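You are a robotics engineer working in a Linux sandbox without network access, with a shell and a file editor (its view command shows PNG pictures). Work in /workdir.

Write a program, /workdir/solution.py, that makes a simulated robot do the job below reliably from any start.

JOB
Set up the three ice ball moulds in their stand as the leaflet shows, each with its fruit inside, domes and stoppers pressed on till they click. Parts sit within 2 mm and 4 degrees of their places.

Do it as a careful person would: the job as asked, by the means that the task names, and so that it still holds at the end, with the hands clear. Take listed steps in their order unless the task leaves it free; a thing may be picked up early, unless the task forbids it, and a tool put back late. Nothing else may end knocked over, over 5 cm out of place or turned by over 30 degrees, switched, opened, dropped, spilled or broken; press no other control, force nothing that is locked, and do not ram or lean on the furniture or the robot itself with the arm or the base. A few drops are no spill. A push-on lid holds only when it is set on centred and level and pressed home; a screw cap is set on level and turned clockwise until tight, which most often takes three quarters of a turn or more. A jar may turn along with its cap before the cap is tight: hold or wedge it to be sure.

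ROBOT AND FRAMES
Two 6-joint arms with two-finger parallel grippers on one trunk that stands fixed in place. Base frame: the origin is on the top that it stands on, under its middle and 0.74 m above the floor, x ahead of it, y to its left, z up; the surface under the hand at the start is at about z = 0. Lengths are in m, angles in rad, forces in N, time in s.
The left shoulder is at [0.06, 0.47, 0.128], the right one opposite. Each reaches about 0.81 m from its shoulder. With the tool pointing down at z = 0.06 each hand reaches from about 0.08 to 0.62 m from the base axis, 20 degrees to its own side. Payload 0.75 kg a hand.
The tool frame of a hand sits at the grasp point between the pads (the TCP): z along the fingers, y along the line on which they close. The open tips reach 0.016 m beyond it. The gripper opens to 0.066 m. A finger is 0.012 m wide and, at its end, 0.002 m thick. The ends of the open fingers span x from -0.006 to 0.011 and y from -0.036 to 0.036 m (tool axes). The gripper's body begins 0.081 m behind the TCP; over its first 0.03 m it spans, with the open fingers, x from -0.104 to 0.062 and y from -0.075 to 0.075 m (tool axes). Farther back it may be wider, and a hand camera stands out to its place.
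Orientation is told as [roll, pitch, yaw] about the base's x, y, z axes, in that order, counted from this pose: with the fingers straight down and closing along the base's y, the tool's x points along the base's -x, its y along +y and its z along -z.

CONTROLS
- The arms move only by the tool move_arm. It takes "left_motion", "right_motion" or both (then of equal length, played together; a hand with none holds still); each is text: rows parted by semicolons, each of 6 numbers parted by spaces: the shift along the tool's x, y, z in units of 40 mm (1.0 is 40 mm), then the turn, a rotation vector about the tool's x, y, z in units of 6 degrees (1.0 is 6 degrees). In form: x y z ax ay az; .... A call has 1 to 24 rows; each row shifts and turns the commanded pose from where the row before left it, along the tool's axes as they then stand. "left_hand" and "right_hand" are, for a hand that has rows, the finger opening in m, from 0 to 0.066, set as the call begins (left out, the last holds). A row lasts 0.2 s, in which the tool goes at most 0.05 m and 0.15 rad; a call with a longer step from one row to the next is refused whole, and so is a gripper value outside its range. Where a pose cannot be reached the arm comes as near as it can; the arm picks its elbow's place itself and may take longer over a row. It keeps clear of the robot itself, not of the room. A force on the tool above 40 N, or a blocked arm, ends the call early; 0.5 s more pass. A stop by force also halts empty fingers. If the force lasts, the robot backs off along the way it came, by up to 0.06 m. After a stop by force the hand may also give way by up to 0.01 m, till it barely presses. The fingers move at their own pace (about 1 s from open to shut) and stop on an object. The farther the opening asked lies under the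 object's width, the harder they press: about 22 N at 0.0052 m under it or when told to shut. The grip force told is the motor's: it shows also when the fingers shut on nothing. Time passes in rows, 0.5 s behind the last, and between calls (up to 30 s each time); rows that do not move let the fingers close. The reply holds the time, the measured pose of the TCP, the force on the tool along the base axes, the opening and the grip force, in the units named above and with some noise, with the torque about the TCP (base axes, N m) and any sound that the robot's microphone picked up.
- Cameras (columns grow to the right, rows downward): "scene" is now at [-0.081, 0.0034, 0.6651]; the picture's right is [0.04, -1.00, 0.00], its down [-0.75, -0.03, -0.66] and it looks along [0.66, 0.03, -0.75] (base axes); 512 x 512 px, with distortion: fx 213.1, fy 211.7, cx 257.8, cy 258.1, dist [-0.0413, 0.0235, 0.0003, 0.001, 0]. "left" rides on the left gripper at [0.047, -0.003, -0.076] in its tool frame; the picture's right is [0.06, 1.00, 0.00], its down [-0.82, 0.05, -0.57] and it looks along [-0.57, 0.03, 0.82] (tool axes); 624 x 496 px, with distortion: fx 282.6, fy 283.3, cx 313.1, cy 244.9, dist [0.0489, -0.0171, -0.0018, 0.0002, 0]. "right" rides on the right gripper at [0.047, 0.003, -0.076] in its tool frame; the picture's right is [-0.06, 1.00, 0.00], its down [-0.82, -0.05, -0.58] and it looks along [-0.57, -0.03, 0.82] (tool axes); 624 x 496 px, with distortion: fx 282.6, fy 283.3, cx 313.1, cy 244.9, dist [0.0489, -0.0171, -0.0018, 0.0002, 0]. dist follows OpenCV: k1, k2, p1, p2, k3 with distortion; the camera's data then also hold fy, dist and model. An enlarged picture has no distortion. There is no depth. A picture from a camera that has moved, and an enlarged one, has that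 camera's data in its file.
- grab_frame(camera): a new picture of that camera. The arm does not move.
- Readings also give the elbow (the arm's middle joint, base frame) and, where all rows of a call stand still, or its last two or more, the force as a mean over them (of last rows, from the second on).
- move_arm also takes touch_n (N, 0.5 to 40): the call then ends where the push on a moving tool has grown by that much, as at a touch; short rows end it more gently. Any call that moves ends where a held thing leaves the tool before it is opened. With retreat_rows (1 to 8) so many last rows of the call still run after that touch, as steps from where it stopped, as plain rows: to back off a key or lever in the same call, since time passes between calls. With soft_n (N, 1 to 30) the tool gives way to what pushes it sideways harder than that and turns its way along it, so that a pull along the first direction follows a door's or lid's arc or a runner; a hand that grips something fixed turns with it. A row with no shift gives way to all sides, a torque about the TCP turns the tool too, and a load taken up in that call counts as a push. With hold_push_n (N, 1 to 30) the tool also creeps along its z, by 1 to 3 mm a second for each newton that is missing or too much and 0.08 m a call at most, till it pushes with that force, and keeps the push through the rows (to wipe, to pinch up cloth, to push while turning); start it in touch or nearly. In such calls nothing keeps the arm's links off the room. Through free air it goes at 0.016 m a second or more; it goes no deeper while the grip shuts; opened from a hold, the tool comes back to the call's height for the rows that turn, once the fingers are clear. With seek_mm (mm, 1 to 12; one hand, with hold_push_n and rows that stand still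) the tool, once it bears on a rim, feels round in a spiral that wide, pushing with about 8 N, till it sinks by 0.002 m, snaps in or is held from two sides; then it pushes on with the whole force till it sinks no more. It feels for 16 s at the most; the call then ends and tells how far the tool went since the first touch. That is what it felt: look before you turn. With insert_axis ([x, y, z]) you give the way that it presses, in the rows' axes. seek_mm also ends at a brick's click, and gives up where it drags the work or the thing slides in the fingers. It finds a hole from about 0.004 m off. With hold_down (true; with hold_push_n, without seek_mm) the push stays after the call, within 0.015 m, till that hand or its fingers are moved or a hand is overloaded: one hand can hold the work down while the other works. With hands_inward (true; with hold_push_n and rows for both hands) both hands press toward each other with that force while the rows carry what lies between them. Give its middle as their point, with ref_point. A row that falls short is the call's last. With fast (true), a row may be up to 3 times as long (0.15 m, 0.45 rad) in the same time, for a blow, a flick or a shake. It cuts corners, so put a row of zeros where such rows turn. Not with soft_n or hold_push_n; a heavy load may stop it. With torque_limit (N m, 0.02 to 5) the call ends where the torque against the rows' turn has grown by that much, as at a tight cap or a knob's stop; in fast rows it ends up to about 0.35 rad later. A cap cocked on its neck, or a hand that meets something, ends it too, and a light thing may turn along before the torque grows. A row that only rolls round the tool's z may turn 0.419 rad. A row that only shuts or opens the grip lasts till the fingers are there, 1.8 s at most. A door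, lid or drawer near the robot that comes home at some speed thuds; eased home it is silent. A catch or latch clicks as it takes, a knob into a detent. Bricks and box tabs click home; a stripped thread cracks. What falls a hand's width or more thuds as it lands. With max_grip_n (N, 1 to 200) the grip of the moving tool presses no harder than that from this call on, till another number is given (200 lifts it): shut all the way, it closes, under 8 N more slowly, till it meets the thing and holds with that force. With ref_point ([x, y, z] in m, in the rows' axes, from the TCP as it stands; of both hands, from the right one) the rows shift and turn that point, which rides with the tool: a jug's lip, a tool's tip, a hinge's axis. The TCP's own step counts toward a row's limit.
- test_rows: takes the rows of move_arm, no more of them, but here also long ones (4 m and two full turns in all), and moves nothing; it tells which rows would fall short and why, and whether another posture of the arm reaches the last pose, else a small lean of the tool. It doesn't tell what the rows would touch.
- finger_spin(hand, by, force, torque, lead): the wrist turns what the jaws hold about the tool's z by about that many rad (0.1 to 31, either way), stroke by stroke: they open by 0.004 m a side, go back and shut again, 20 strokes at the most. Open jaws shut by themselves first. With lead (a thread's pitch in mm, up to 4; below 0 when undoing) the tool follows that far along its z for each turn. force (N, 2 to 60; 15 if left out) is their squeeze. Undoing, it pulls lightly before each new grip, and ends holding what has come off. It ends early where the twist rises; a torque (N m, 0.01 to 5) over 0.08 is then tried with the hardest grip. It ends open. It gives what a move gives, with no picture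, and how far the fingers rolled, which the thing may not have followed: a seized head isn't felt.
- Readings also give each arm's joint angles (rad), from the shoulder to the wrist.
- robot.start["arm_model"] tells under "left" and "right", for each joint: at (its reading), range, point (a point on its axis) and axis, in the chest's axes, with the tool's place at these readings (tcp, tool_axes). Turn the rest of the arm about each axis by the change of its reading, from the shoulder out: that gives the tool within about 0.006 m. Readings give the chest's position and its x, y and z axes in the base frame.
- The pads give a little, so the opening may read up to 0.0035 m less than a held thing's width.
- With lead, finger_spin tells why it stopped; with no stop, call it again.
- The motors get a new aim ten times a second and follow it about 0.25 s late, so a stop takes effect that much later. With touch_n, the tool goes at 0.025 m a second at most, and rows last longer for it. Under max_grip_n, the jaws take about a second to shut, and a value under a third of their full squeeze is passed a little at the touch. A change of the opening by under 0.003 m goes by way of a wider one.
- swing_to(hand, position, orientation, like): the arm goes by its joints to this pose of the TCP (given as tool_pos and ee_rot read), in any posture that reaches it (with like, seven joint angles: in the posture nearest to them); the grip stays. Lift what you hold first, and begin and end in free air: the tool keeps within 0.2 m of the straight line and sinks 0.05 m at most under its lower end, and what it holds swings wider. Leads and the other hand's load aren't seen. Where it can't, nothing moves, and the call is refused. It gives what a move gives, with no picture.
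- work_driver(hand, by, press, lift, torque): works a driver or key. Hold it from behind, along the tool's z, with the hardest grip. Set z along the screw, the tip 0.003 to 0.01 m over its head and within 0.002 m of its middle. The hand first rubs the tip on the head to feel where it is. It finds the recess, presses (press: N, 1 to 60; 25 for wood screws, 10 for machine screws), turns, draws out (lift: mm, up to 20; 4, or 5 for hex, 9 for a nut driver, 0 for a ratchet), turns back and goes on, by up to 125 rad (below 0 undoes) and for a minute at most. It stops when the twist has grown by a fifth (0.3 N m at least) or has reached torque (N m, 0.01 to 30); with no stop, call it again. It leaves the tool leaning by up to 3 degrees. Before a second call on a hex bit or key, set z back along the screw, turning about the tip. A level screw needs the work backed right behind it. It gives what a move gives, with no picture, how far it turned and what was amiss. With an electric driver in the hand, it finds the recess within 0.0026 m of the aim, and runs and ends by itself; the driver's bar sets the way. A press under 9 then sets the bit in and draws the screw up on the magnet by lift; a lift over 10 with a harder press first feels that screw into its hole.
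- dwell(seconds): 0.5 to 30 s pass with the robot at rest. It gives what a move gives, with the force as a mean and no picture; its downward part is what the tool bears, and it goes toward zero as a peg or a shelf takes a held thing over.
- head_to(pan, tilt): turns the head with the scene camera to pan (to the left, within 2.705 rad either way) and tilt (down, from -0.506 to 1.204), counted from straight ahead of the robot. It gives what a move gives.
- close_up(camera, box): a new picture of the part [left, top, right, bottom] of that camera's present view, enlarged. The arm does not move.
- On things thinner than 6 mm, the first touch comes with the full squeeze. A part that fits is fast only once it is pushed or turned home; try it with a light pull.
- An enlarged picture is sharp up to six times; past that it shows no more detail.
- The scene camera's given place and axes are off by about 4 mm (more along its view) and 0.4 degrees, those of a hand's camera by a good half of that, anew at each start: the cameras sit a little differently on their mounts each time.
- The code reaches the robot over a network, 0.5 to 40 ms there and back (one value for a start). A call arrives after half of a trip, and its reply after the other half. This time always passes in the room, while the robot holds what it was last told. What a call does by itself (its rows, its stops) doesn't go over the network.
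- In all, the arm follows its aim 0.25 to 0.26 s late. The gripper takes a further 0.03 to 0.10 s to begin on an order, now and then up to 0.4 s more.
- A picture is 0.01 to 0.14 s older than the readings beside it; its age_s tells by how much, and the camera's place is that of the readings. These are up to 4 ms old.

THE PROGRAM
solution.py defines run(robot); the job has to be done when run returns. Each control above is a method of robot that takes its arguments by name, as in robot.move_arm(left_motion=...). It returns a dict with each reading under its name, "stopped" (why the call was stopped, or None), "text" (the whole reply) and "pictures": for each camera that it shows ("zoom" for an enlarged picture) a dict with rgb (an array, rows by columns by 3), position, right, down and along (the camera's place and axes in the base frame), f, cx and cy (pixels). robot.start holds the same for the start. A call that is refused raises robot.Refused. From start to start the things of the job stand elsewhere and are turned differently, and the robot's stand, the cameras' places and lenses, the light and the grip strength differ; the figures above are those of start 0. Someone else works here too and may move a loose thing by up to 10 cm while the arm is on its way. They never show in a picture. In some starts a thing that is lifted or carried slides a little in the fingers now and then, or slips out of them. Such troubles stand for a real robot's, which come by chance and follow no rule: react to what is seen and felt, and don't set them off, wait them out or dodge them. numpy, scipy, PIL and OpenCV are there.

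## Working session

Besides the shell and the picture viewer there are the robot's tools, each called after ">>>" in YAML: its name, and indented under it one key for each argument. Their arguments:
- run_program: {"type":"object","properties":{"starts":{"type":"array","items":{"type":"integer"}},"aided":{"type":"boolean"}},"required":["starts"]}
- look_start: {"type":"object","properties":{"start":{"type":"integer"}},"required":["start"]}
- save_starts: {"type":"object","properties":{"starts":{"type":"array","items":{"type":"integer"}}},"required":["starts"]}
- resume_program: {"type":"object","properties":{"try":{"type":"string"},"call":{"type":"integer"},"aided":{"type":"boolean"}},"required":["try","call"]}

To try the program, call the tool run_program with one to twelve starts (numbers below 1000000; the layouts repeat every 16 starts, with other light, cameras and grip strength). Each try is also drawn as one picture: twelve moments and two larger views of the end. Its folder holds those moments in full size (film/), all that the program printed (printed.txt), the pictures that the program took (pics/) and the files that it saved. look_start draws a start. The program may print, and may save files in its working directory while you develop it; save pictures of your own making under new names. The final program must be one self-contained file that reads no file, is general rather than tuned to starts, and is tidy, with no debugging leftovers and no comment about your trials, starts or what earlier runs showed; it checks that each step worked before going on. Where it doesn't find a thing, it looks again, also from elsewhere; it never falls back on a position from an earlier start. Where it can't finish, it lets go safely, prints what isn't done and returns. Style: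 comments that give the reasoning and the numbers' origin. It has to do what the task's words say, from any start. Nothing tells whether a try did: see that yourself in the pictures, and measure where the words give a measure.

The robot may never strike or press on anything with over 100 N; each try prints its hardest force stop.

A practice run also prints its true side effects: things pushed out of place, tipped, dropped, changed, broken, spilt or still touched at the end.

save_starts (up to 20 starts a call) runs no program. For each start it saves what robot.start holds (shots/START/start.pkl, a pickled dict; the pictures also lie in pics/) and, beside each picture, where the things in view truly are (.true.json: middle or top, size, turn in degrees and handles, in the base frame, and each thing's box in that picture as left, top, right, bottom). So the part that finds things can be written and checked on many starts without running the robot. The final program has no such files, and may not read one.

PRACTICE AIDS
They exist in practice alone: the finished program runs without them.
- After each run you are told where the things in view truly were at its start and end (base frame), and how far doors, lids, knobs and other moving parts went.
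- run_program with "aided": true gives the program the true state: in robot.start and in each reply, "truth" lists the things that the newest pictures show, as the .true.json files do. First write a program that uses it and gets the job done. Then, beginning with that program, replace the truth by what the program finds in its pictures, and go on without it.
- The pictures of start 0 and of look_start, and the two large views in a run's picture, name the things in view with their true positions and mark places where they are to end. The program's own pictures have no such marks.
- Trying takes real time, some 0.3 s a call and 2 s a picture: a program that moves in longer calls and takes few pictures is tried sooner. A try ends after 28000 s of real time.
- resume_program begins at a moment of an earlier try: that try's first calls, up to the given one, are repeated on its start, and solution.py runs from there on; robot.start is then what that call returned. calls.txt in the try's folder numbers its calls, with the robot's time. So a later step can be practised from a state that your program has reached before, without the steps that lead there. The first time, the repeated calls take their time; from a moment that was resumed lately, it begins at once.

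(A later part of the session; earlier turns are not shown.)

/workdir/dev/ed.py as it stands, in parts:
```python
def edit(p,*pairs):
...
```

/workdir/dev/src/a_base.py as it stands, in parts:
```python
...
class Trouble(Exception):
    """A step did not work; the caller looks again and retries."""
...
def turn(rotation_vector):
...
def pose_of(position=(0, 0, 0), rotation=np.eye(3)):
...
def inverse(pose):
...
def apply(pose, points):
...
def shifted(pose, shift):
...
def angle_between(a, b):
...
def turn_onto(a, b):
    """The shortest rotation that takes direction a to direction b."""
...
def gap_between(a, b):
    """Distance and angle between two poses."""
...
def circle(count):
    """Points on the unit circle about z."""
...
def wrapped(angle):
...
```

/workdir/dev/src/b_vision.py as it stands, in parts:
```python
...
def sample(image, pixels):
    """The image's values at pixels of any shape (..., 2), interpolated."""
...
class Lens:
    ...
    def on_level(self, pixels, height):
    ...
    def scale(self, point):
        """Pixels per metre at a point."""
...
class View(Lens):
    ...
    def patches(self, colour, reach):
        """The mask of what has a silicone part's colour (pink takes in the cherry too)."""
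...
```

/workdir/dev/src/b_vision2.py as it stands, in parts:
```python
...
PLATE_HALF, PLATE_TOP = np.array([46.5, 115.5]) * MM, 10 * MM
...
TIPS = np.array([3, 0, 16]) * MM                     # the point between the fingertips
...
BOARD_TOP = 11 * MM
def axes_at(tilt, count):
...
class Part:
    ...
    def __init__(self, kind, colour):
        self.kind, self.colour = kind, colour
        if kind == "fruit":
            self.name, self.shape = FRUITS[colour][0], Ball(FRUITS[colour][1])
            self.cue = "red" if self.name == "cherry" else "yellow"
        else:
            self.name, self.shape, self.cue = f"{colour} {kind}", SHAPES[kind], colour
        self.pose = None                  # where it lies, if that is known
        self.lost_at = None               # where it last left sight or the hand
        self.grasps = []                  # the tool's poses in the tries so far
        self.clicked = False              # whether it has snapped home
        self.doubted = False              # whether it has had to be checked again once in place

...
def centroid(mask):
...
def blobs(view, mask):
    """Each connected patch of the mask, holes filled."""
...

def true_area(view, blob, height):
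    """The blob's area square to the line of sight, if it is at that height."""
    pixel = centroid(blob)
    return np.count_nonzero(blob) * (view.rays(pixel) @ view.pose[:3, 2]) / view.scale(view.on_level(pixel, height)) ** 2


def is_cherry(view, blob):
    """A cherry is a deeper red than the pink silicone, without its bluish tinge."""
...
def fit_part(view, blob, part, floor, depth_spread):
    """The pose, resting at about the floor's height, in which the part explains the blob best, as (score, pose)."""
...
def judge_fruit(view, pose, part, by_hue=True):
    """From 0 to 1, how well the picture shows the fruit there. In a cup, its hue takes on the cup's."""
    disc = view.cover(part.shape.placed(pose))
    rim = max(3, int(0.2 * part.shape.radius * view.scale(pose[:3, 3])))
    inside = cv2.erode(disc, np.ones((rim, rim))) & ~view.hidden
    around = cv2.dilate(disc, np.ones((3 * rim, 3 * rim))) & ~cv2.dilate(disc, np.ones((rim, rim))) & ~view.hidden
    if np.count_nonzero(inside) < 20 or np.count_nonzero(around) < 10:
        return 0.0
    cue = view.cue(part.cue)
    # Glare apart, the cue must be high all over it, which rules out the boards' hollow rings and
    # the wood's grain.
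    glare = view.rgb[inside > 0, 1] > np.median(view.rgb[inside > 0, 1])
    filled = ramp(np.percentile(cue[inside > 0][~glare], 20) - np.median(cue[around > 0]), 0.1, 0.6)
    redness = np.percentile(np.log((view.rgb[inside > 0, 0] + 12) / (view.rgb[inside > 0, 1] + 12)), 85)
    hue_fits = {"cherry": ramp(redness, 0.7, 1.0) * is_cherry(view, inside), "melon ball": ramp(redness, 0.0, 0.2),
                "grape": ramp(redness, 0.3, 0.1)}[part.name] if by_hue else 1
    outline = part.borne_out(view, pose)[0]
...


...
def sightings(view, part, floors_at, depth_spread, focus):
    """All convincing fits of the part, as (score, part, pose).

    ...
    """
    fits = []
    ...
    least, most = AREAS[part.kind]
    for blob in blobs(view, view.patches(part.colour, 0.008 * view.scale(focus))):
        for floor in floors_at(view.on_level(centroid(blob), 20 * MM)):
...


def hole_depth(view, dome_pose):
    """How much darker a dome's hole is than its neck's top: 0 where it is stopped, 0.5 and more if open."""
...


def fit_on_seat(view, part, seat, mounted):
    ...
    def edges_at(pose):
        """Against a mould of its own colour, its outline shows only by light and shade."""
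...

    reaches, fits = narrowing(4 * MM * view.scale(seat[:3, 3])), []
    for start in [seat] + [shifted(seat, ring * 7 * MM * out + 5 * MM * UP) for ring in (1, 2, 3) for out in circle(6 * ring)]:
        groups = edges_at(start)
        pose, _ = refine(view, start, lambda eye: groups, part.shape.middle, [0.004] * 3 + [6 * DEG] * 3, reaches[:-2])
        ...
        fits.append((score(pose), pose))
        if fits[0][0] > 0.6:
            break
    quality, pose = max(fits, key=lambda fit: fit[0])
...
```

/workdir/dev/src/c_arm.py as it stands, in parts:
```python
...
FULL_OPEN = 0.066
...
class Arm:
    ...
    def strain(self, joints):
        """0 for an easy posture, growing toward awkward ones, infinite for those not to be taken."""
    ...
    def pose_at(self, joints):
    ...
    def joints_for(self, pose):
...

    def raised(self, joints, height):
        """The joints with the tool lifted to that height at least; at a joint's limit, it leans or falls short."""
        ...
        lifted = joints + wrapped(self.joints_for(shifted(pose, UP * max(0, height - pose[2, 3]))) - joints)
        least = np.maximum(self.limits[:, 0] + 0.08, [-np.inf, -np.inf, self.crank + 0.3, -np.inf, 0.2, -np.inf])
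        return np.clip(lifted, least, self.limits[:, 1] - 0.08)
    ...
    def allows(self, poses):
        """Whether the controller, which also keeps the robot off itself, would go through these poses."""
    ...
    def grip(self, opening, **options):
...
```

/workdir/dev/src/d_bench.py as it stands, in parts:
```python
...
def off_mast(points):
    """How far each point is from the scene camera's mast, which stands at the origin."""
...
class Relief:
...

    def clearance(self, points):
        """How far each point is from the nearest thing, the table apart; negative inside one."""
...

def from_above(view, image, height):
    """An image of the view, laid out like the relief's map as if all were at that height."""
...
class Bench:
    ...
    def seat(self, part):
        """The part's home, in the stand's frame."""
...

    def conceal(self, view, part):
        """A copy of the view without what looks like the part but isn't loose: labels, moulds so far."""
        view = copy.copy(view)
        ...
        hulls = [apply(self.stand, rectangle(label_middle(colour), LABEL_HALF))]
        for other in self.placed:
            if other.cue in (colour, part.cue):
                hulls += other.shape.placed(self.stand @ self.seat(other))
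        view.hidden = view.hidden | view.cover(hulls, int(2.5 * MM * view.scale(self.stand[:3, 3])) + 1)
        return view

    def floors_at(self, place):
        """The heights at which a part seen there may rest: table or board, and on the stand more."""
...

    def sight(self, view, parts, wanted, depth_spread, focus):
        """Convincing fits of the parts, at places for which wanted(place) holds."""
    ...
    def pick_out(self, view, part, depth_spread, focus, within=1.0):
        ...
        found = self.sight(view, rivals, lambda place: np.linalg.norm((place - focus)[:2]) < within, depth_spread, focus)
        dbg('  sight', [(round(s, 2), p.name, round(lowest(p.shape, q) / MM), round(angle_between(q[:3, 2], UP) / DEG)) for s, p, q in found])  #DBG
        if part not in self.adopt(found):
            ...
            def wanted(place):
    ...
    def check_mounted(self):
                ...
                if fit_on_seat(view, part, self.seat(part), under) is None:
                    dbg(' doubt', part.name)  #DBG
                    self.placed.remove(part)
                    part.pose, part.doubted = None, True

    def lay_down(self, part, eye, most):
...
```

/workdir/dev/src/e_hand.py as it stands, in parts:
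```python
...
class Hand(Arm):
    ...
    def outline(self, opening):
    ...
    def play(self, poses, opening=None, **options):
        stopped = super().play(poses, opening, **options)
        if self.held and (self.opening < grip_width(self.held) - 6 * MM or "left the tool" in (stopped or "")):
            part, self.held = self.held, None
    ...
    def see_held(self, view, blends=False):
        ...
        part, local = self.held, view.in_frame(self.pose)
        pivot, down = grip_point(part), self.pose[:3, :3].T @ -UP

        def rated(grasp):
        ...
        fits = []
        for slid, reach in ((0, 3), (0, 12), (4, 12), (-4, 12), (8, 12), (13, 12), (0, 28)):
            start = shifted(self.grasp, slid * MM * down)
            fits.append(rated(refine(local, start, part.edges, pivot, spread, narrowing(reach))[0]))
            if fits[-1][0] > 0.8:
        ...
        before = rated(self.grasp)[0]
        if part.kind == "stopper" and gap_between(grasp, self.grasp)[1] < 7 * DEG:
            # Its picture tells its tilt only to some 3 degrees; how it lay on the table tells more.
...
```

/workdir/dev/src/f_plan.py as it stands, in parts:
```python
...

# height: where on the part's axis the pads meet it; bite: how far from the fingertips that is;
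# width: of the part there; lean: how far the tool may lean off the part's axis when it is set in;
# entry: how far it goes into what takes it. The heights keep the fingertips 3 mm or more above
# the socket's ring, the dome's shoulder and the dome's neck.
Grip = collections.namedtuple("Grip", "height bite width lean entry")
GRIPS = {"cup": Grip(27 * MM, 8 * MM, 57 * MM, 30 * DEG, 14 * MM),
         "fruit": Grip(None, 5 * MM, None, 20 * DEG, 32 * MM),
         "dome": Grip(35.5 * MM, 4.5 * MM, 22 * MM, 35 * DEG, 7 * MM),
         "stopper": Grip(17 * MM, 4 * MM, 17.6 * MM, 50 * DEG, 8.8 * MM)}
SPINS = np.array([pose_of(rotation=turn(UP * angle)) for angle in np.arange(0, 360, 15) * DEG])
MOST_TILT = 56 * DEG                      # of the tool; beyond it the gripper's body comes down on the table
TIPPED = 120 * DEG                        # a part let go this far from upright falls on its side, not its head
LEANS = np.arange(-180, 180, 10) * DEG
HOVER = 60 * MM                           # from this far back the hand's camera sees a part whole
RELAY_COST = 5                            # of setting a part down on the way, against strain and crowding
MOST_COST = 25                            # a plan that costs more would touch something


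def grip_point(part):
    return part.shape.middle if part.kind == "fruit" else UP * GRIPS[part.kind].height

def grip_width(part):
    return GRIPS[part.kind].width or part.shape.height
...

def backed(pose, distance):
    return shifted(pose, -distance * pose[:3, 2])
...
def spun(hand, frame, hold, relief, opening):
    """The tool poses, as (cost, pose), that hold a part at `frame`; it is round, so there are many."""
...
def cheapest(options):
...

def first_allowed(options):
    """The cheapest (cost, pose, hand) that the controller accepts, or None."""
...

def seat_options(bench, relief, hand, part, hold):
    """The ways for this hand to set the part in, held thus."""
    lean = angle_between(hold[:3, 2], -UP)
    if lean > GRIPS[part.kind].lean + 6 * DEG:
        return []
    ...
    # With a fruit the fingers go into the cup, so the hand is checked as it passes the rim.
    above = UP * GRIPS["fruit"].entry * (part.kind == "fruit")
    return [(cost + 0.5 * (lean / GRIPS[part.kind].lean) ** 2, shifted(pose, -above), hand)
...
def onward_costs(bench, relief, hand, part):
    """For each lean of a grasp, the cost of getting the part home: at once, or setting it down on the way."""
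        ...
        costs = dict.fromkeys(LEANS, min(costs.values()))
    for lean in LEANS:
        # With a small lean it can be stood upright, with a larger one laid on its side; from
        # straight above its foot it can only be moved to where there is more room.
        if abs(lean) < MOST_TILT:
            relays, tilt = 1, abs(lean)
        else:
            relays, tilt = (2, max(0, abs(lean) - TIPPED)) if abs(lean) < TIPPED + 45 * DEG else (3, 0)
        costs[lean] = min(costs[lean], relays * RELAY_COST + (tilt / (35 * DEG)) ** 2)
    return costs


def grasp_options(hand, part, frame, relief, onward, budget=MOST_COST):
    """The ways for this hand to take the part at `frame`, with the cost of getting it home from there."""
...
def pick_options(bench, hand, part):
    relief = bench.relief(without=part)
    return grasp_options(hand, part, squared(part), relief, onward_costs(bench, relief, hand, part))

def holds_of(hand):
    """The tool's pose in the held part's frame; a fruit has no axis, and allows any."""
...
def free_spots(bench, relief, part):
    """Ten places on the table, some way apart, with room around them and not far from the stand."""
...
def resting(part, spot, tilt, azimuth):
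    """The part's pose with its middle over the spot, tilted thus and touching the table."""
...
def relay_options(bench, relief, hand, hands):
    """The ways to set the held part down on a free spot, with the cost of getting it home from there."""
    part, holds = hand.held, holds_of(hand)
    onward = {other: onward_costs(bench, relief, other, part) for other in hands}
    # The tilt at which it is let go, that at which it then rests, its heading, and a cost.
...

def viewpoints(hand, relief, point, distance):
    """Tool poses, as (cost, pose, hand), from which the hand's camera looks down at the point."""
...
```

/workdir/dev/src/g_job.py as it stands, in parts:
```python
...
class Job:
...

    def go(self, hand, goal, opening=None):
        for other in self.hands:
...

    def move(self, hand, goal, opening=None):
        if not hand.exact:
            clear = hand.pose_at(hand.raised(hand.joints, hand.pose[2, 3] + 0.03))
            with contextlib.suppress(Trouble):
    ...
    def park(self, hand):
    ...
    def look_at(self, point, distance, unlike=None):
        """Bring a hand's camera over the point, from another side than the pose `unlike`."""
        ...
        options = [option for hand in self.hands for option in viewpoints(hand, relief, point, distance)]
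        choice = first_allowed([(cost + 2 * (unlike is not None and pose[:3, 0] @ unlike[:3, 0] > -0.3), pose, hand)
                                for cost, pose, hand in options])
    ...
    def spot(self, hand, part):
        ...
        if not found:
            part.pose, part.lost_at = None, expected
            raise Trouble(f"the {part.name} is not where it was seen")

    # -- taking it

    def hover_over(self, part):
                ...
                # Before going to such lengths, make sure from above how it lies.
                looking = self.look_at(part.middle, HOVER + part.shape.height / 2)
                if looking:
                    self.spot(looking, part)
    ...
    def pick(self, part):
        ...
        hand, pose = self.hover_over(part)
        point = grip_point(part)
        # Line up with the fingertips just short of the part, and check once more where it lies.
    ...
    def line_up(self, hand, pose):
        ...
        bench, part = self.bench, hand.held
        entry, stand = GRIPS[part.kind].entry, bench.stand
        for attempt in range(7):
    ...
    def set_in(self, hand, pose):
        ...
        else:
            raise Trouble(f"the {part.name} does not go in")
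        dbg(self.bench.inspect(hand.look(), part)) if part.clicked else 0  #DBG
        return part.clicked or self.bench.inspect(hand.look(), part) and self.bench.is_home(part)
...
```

```bash
cd /workdir/dev && python3 - <<'E'
from ed import edit
edit('b_vision2.py',
('''    # Glare apart, the cue must be high all over it, which rules out the boards' hollow rings and
    # the wood's grain.
''','''    # Its brighter half may be glare, but the cue must be high all over the rest, which rules out
    # the boards' hollow rings and the wood's grain.
'''),
('''        self.grasps = []                  # the tool's poses in the tries so far
''','''        self.missed_at = []               # where a hand's camera has looked for it in vain
        self.grasps = []                  # the tool's poses in the tries so far
        self.grip = None                  # how it is to be taken, or is held
'''),
('''def true_area(view''','''def lumps(blob, size):
    """The thickest parts of a blob, each cut to that radius: parts of one colour may touch in the view."""
    depth = cv2.distanceTransform(blob, cv2.DIST_L2, 5)
    for _ in range(3):
        _, deepest, _, centre = cv2.minMaxLoc(depth)
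        if deepest > 0.4 * size:
            yield blob & cv2.circle(np.zeros_like(blob), centre, int(size), 1, -1)
            cv2.circle(depth, centre, int(max(size, 1.3 * deepest)), 0, -1)


def true_area(view'''),
(('''    for blob in blobs(view, view.patches(part.colour, 0.008''','''def hole_depth'''),'''    size = 1.05 * np.hypot(part.shape.radius, part.shape.height / 2)

    def fitted(blob):
        return [fit_part(view, blob, part, floor, depth_spread) for floor in floors_at(view.on_level(centroid(blob), 20 * MM))
                if least < true_area(view, blob, floor + 15 * MM) < most]

    for blob in blobs(view, view.patches(part.colour, 0.008 * view.scale(focus))):
        area = true_area(view, blob, 20 * MM)
        if not (part.colour == "pink" and area < 700e-6 and is_cherry(view, blob)):
            whole = fitted(blob)
            fits += whole
            if max((score for score, _ in whole), default=0) < 1.15 and 1.5 * least < area < 2.5 * most:
                for lump in lumps(blob, size * view.scale(view.on_level(centroid(blob), 20 * MM))):
                    fits += [(score - 0.05, pose) for score, pose in fitted(lump)]
    return [(score, part, pose) for score, pose in fits if score > 0.9]


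'''),
(('''    for start in [seat] + [shifted(seat, ring''','''        groups = edges_at(start)'''),'''    # Askew, it has one edge up on the rim, or stands on the rim some way off.
    cocked = [shifted(seat, 7 * MM * UP) @ pose_of(rotation=turn_onto(UP, axis)) for axis in axes_at(16, 8)]
    aside = [shifted(seat, ring * 7 * MM * out + 5 * MM * UP) for ring in (1, 2, 3) for out in circle(6 * ring)]
    for start in [seat] + cocked + aside:
'''),
('''        if fits[0][0] > 0.6:
''','''        if fits[0][0] > 0.6 and np.less(gap_between(fits[0][1], seat), (3 * MM, 4 * DEG)).all():
'''))
edit('d_bench.py',
(('''    def clearance(self, points):''','''def from_above('''),'''    def gaps(self, points):
        """For each level that things reach, how far the points are from such things, seen from above."""
        if self.layers is None:
            self.layers = []
            for below, level in zip(np.r_[1 * MM, self.LEVELS], self.LEVELS):
                mask = (self.heights > below).astype(np.uint8)
                if (self.heights[mask > 0] <= level).any():
                    gap = cv2.distanceTransform(1 - mask, cv2.DIST_L2, 5) - cv2.distanceTransform(mask, cv2.DIST_L2, 5)
                    self.layers.append((level, gap * self.CELL))
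        cells = self.cells(points)
        return [(level, sample(gap, cells)) for level, gap in self.layers]

    def clearance(self, points):
        """How far each point is from the nearest thing, the table apart; negative inside one."""
        return np.min([np.maximum(gap, points[..., 2] - level) for level, gap in self.gaps(points)], axis=0)

    def highest_near(self, points, reach):
        return np.max([level * (gap < reach) for level, gap in self.gaps(points)], axis=0)


'''),
('''        for other in self.placed:
            if other.cue in (colour, part.cue):
                hulls += other.shape.placed(self.stand @ self.seat(other))
''','''        for other in self.placed:
            if other.cue in (colour, part.cue):
                hulls += other.shape.placed(self.stand @ self.seat(other))
        hulls += [hull for other in known for hull in other.shape.placed(other.pose)]
'''),
('''    def conceal(self, view, part):
        """A copy of the view without what looks like the part but isn't loose: labels, moulds so far."""''',
'''    def conceal(self, view, part, known):
        """A copy of the view without what looks like the part: labels, the moulds so far, and known parts."""'''),
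(('''    def sight(self''','''        dbg('  sight' '''[:-1]),'''    def sight(self, view, parts, wanted, depth_spread, focus, known=()):
        """Convincing fits of the parts, at places for which wanted(place) holds."""
        found = [sighting for part in parts for sighting in sightings(
            self.conceal(view, part, known), part, lambda place: self.floors_at(place) if wanted(place) else [],
            depth_spread, focus)]
        # The scene camera is not believed where a closer look has failed twice.
        return [(score, part, pose) for score, part, pose in found if view.pose is not self.lens.pose
                or sum(np.linalg.norm(apply(pose, part.shape.middle) - place) < 0.02 for place in part.missed_at) < 2]

    def pick_out(self, view, part, depth_spread, focus, within=1.0):
        """Whether the view shows the part that near the focus; notes its pose."""
        rivals = [other for other in self.loose if other.cue == part.cue]
        known = [other for other in rivals if other is not part and other.pose is not None and within < 1]
        found = self.sight(view, rivals, lambda place: np.linalg.norm((place - focus)[:2]) < within, depth_spread, focus, known)
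'''),
('''                    dbg(' doubt', part.name)  #DBG
                    self.placed.remove(part)
                    part.pose, part.doubted = None, True
''','''                    self.doubt(part)

    def doubt(self, part):
        """Have a part that counts as in place checked again from close by."""
        dbg(' doubt', part.name)  #DBG
        self.placed.remove(part)
        part.pose, part.doubted = None, True
'''))
edit('c_arm.py',
(('''    def raised(self''','''        least = np.maximum'''),'''    def at_height(self, joints, height):
        """The joints with the tool shifted to that height; at a joint's limit, it leans or falls short."""
        pose = self.pose_at(joints)
        lifted = joints + wrapped(self.joints_for(shifted(pose, UP * (height - pose[2, 3]))) - joints)
'''))
edit('e_hand.py',
(('''        for slid, reach in ((0, 3)''','''            fits.append(rated('''),'''        starts = [(0, 0, 3), (0, 0, 12), (4, 0, 12), (-4, 0, 12), (8, 0, 12), (13, 0, 12), (0, 0, 28)]
        for slid, rocked, reach in starts + [(0, rocked, 12) for rocked in (12, -12, 24, -24) if not blends]:
            start = self.grasp @ pose_of(pivot, turn(self.grasp[1, :3] * rocked * DEG)) @ pose_of(-pivot)
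            start = shifted(start, slid * MM * down)
'''),
("pivot, down = grip_point(part),","pivot, down = part.grip.height * UP,"),
("grip_width(self.held)","self.held.grip.width"),
("gap_between(grasp, self.grasp)[1] < 7 * DEG:","(blends or gap_between(grasp, self.grasp)[1] < 7 * DEG):"))
edit('f_plan.py',
(('''# height: where on''','''SPINS ='''),'''# height: where on the part's axis the pads meet it; bite: how far from the fingertips that is;
# width: of the part there; lean: how far the tool may lean off the part's axis when it is set in,
# and reach: when it is taken. The heights keep the fingertips 3 mm or more above the socket's
# ring, the dome's shoulder and the dome's neck.
Grip = collections.namedtuple("Grip", "height bite width lean reach")
GRIPS = {"cup": Grip(27 * MM, 8 * MM, 57 * MM, 30 * DEG, np.pi),
         "dome": Grip(35.5 * MM, 4.5 * MM, 22 * MM, 35 * DEG, 91 * DEG),
         "stopper": Grip(17 * MM, 4 * MM, 17.6 * MM, 50 * DEG, np.pi)}
BY_FLANGE = Grip(11.5 * MM, 6 * MM, 57 * MM, -np.pi, np.pi)         # only to right a dome that lies on its neck
ENTRY = {"cup": 14 * MM, "fruit": 32 * MM, "dome": 7 * MM, "stopper": 8.8 * MM}      # how far each goes into its seat
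# A part let go at up to RIGHTING from upright falls onto its foot, one let go at TIPPED onto its
# side; both are 10 degrees or more short of where its weight would tip it the other way.
RIGHTING = {"cup": 45 * DEG, "fruit": 0, "dome": 50 * DEG, "stopper": 0}
TIPPED = 120 * DEG
ON_SIDE = {"cup": 90 * DEG, "fruit": 0, "dome": 125 * DEG, "stopper": 90 * DEG}
'''),
('''TIPPED = 120 * DEG                        # a part let go this far from upright falls on its side, not its head
''',''),
(('''def grip_point(part):''','''def backed('''),'''def grip_for(part, pose):
    if part.kind == "fruit":
        return Grip(part.shape.radius, 5 * MM, part.shape.height, 20 * DEG, np.pi)
    return BY_FLANGE if part.kind == "dome" and pose[2, 2] < -0.2 else GRIPS[part.kind]


def open_width(part):
    return min(FULL_OPEN, part.grip.width + 14 * MM)


def holding(part, lean):
    """The tool's pose in the part's frame: closing across its axis, and leaning about that line."""
    rotation = turn([0, lean, 0]) @ TOOL_DOWN
    return pose_of(UP * part.grip.height - rotation @ (TIPS - UP * part.grip.bite), rotation)


'''),
("GRIPS[part.kind].lean","part.grip.lean"),
('''GRIPS["fruit"].entry''','''ENTRY["fruit"]'''),
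(('''    for lean in LEANS:
        # With a small lean''','''def grasp_options'''),'''    for lean in LEANS:
        # With a small lean it can be stood upright, with a larger one laid on its side; from
        # straight above its foot it can only be moved to where there is more room.
        tilts = [max(0, abs(lean) - RIGHTING[part.kind]), max(0, abs(lean) - TIPPED), 0]
        costs[lean] = min([costs[lean]] + [(k + 1) * RELAY_COST + (tilt / (35 * DEG)) ** 2
                                           for k, tilt in enumerate(tilts) if tilt < (51, 45, 1)[k] * DEG])
    return {lean: cost for lean, cost in costs.items() if abs(lean) <= part.grip.reach}


'''),
('''    relief = bench.relief(without=part)
    return grasp''','''    relief, part.grip = bench.relief(without=part), grip_for(part, part.pose)
    return grasp'''),
(('''    part, holds = hand.held, holds_of(hand)
    onward =''','''def viewpoints('''),'''    part, holds, onward = hand.held, holds_of(hand), {}
    righting, on_side = RIGHTING[part.kind], ON_SIDE[part.kind]
    # The tilt at which it is let go, that at which it then rests, and a cost for the fall or the delay.
    stances = {(0, 0, 0)}
    if angle_between(holds[0][:3, 2], -UP) > 35 * DEG:
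        stances |= {(tilt, 0, tilt) for tilt in (righting / 2, righting)}
        stances |= {(on_side, on_side, 0), (TIPPED, on_side, 0.5), (np.pi, np.pi, RELAY_COST)}
    options = []
    for (tilt, rest, extra), spot in itertools.product(sorted(stances), free_spots(bench, relief, part)):
        for azimuth in np.arange(0, 360, 30) * DEG if 0 < tilt < np.pi else [0]:
            ways = [way for hold in holds
                    for way in spun(hand, resting(part, spot, tilt, azimuth), hold, relief, open_width(part))]
            budget = min(cheapest(options) + 2, MOST_COST) - cheapest(ways) - extra
            if budget > 0:
                after, frame = copy.copy(part), resting(part, spot, rest, azimuth)
                after.grip = grip_for(part, frame)
                if after.grip not in onward:
                    onward[after.grip] = {other: onward_costs(bench, relief, other, after) for other in hands}
                then = min(cheapest(grasp_options(other, after, frame, relief, costs, budget))
                           for other, costs in onward[after.grip].items())
                options += [(cost + extra + then, pose, hand) for cost, pose in ways]
    return options


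def way_over(hand, corners, relief, opening):
    """Poses up, by the joints past the corners, and down to the last; None if there is no such way.

    A load is carried as low as the things allow, so that it has not far to fall.
    """
    ends, points = (hand.pose, corners[-1]), hand.outline(max(opening, hand.opening))
    room, stride = (0.018, 0.02) if hand.held else (0.028, 0.04)
    line = [hand.joints]
    for last in map(hand.joints_for, corners):
        count = max(1.2 * gap_between(hand.pose_at(line[-1]), hand.pose_at(last))[0] / stride, np.abs(last - line[-1]).max() / 0.12)
        line += list(np.linspace(line[-1], last, int(count) + 2)[1:])
    steps = np.abs(np.subtract.outer(*[np.arange(len(line))] * 2))
    heights = np.full(len(line), min(end[2, 3] for end in ends))
    for _ in range(6):
        way = [hand.pose_at(hand.at_height(joints, height)) for joints, height in zip(line, heights)]
        placed = np.stack([apply(pose, points) for pose in way])
        lacking = (np.maximum(relief.highest_near(placed, room), BOARD_TOP) + room - placed[..., 2]).max(axis=1)
        if lacking.max() < 2 * MM:
            break
        # Each station is as high as its neighbours need, and a load's way slopes at 40 degrees at most.
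        heights = (heights + lacking - np.maximum(steps - 1, 0) * (0.014 if hand.held else 0)).max(axis=1).clip(heights)
    # The ends may be close by the mast; the way between is not to come closer.
    by_mast = min(0.015, *(off_mast(apply(end, points)).min() - 0.005 for end in ends))
    if lacking.max() > 2 * MM or heights.max() > 0.36 or off_mast(placed).min() < by_mast:
        return None
    up, down = ([hand.pose_at(hand.at_height(line[k], level)) for level in np.arange(ends[k][2, 3], heights[k] - 0.02, 0.04)[1:]]
                for k in (0, -1))
    # Toward an end that lies higher, the way rises early enough.
    return up + way + down[::-1] + corners[-1:]


def way_to(bench, hand, goal, opening):
    """The way to the goal. A load goes along the stand's side, and not over other parts."""
    relief, here, routes = bench.relief(), hand.pose, [[]]      # each corner with the share of the turn made by then
    start, end = (apply(inverse(bench.stand), pose[:3, 3]) for pose in (here, goal))
    if hand.held:
        lane = PLATE_HALF[0] + hand.held.shape.radius + 0.022
        corner_y = np.clip(start[1], -PLATE_HALF[1] - 0.02, PLATE_HALF[1] + 0.02)
        for x in (-lane, lane):
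            routes += [[([x, end[1], start[2]], 1)], [([x, corner_y, start[2]], 0.5), ([x, end[1], start[2]], 1)],
                       [([x, start[1], start[2]], 0.3), ([x, end[1], start[2]], 1)]]
    # Where nothing else serves, the hand goes and turns midway between the mast and the leaflet.
    detours = [[(apply(inverse(bench.stand), [x, *pose[1:3, 3]]), share) for share, pose in enumerate((here, goal))]
               for x in (0.26, 0.31)]
    ways = []
    for route in routes + detours:
        if ways and route is detours[0]:
            break
        turned = [hand.pose_at(hand.joints + share * (hand.joints_for(goal) - hand.joints)) for _, share in route]
        corners = [pose_of(apply(bench.stand, spot), pose[:3, :3]) for (spot, _), pose in zip(route, turned)]
        if all(hand.strain(hand.joints_for(corner)) < 4 for corner in corners):
            poses = way_over(hand, corners + [goal], relief, opening)
            if poses:
                places = np.array([pose[:3, 3] for pose in poses])
                over_things = relief.highest_near(places, hand.held.shape.radius if hand.held else 0) > 21 * MM
                ways.append(((places[:, 2] / 0.06 + 4 * over_things).sum(), poses))
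    if not ways:
        raise Trouble(f"the {hand.side} hand has no clear way")
    dbg('  ways', [round(w[0]) for w in ways], np.array([p[2, 3] for p in min(ways, key=lambda way: way[0])[1]][::2]) / MM if hand.held else '')  #DBG
    return min(ways, key=lambda way: way[0])[1]


'''),
('''    # Toward an end that lies higher, the way rises early enough.
''',''),
('''    heights = np.full(len(line), min(end[2, 3] for end in ends))
''','''    slope = 0.014 if hand.held else 0                    # for each step; an empty hand flies level
    heights = np.maximum(min(end[2, 3] for end in ends) * (not hand.held),
                         np.max([ends[k][2, 3] - 0.014 * steps[k] for k in (0, -1)], axis=0))
'''),
('''        # Each station is as high as its neighbours need, and a load's way slopes at 40 degrees at most.
        heights = (heights + lacking - np.maximum(steps - 1, 0) * (0.014 if hand.held else 0)).max(axis=1).clip(heights)
''','''        # Each station is as high as its neighbours need too.
        heights = np.maximum(heights, np.where(lacking > 0, heights + lacking - slope * np.maximum(steps - 1, 0), 0).max(axis=1))
'''),
(('''def first_allowed(''','''def seat_options('''),''))
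edit('g_job.py',
(('''    def go(self''','''    def move(self'''),'''    def make_room(self, hand):
        for other in self.hands:
            if other is not hand:
                self.park(other)

    def first_allowed(self, options):
        """The cheapest (cost, pose, hand) that the controller accepts, or None."""
        refused = []
        for cost, pose, hand in sorted(options, key=lambda option: option[0]):
            if cost < MOST_COST and len(refused) < 12 and not any(
                    other is hand and gap_between(pose, bad)[1] < 20 * DEG for bad, other in refused):
                self.make_room(hand)
                if hand.allows([shifted(backed(pose, HOVER), 0.04 * UP), backed(pose, HOVER), pose]):
                    return cost, pose, hand
                dbg('  refused', hand.side, cost, hand.joints_for(pose))  #DBG
                refused.append((pose, hand))
        return None

    def go(self, hand, goal, opening=None):
        self.make_room(hand)
        self.move(hand, goal, opening)

'''),
("= first_allowed(","= self.first_allowed("),
("hand.raised(hand.joints,","hand.at_height(hand.joints,"),
("GRIPS[part.kind].entry","ENTRY[part.kind]"),
("grip_width(part)","part.grip.width"),
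("point = grip_point(part)","point = UP * part.grip.height"),
('''            part.pose, part.lost_at = None, expected
''','''            part.pose, part.lost_at = None, expected
            part.missed_at.append(expected)
            part.grasps.append(hand.pose)
'''),
('''        else:
            raise Trouble(f"the {part.name} does not go in")''','''        else:
            for under in list(self.bench.placed):
                if (part.kind, under.kind, under.colour) == ("dome", "cup", part.colour):
                    self.bench.doubt(under)
            raise Trouble(f"the {part.name} does not go in")'''),
('''looking = self.look_at(part.middle, HOVER + part.shape.height / 2)
''','''looking = self.look_at(part.middle, HOVER + part.shape.height / 2, (part.grasps or [None])[-1])
'''))
E
grep -n "grip_point\|grip_width\|GRIPS\|raised" src/*.py; sed -n '/^def way_over/,/^def way_to/p' src/f_plan.py
```

```text
src/f_plan.py:10:GRIPS = {"cup": Grip(27 * MM, 8 * MM, 57 * MM, 30 * DEG, np.pi),
src/f_plan.py:31:    return BY_FLANGE if part.kind == "dome" and pose[2, 2] < -0.2 else GRIPS[part.kind]
def way_over(hand, corners, relief, opening):
    """Poses up, by the joints past the corners, and down to the last; None if there is no such way.

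    A load is carried as low as the things allow, so that it has not far to fall.
    """
    ends, points = (hand.pose, corners[-1]), hand.outline(max(opening, hand.opening))
    room, stride = (0.018, 0.02) if hand.held else (0.028, 0.04)
    line = [hand.joints]
    for last in map(hand.joints_for, corners):
        count = max(1.2 * gap_between(hand.pose_at(line[-1]), hand.pose_at(last))[0] / stride, np.abs(last - line[-1]).max() / 0.12)
        line += list(np.linspace(line[-1], last, int(count) + 2)[1:])
    steps = np.abs(np.subtract.outer(*[np.arange(len(line))] * 2))
    slope = 0.014 if hand.held else 0                    # for each step; an empty hand flies level
    heights = np.maximum(min(end[2, 3] for end in ends) * (not hand.held),
                         np.max([ends[k][2, 3] - 0.014 * steps[k] for k in (0, -1)], axis=0))
    for _ in range(6):
        way = [hand.pose_at(hand.at_height(joints, height)) for joints, height in zip(line, heights)]
        placed = np.stack([apply(pose, points) for pose in way])
        lacking = (np.maximum(relief.highest_near(placed, room), BOARD_TOP) + room - placed[..., 2]).max(axis=1)
        if lacking.max() < 2 * MM:
            break
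        # Each station is as high as its neighbours need too.
        heights = np.maximum(heights, np.where(lacking > 0, heights + lacking - slope * np.maximum(steps - 1, 0), 0).max(axis=1))
    # The ends may be close by the mast; the way between is not to come closer.
    by_mast = min(0.015, *(off_mast(apply(end, points)).min() - 0.005 for end in ends))
    if lacking.max() > 2 * MM or heights.max() > 0.36 or off_mast(placed).min() < by_mast:
        return None
    up, down = ([hand.pose_at(hand.at_height(line[k], level)) for level in np.arange(ends[k][2, 3], heights[k] - 0.02, 0.04)[1:]]
                for k in (0, -1))
    return up + way + down[::-1] + corners[-1:]


def way_to(bench, hand, goal, opening):
```

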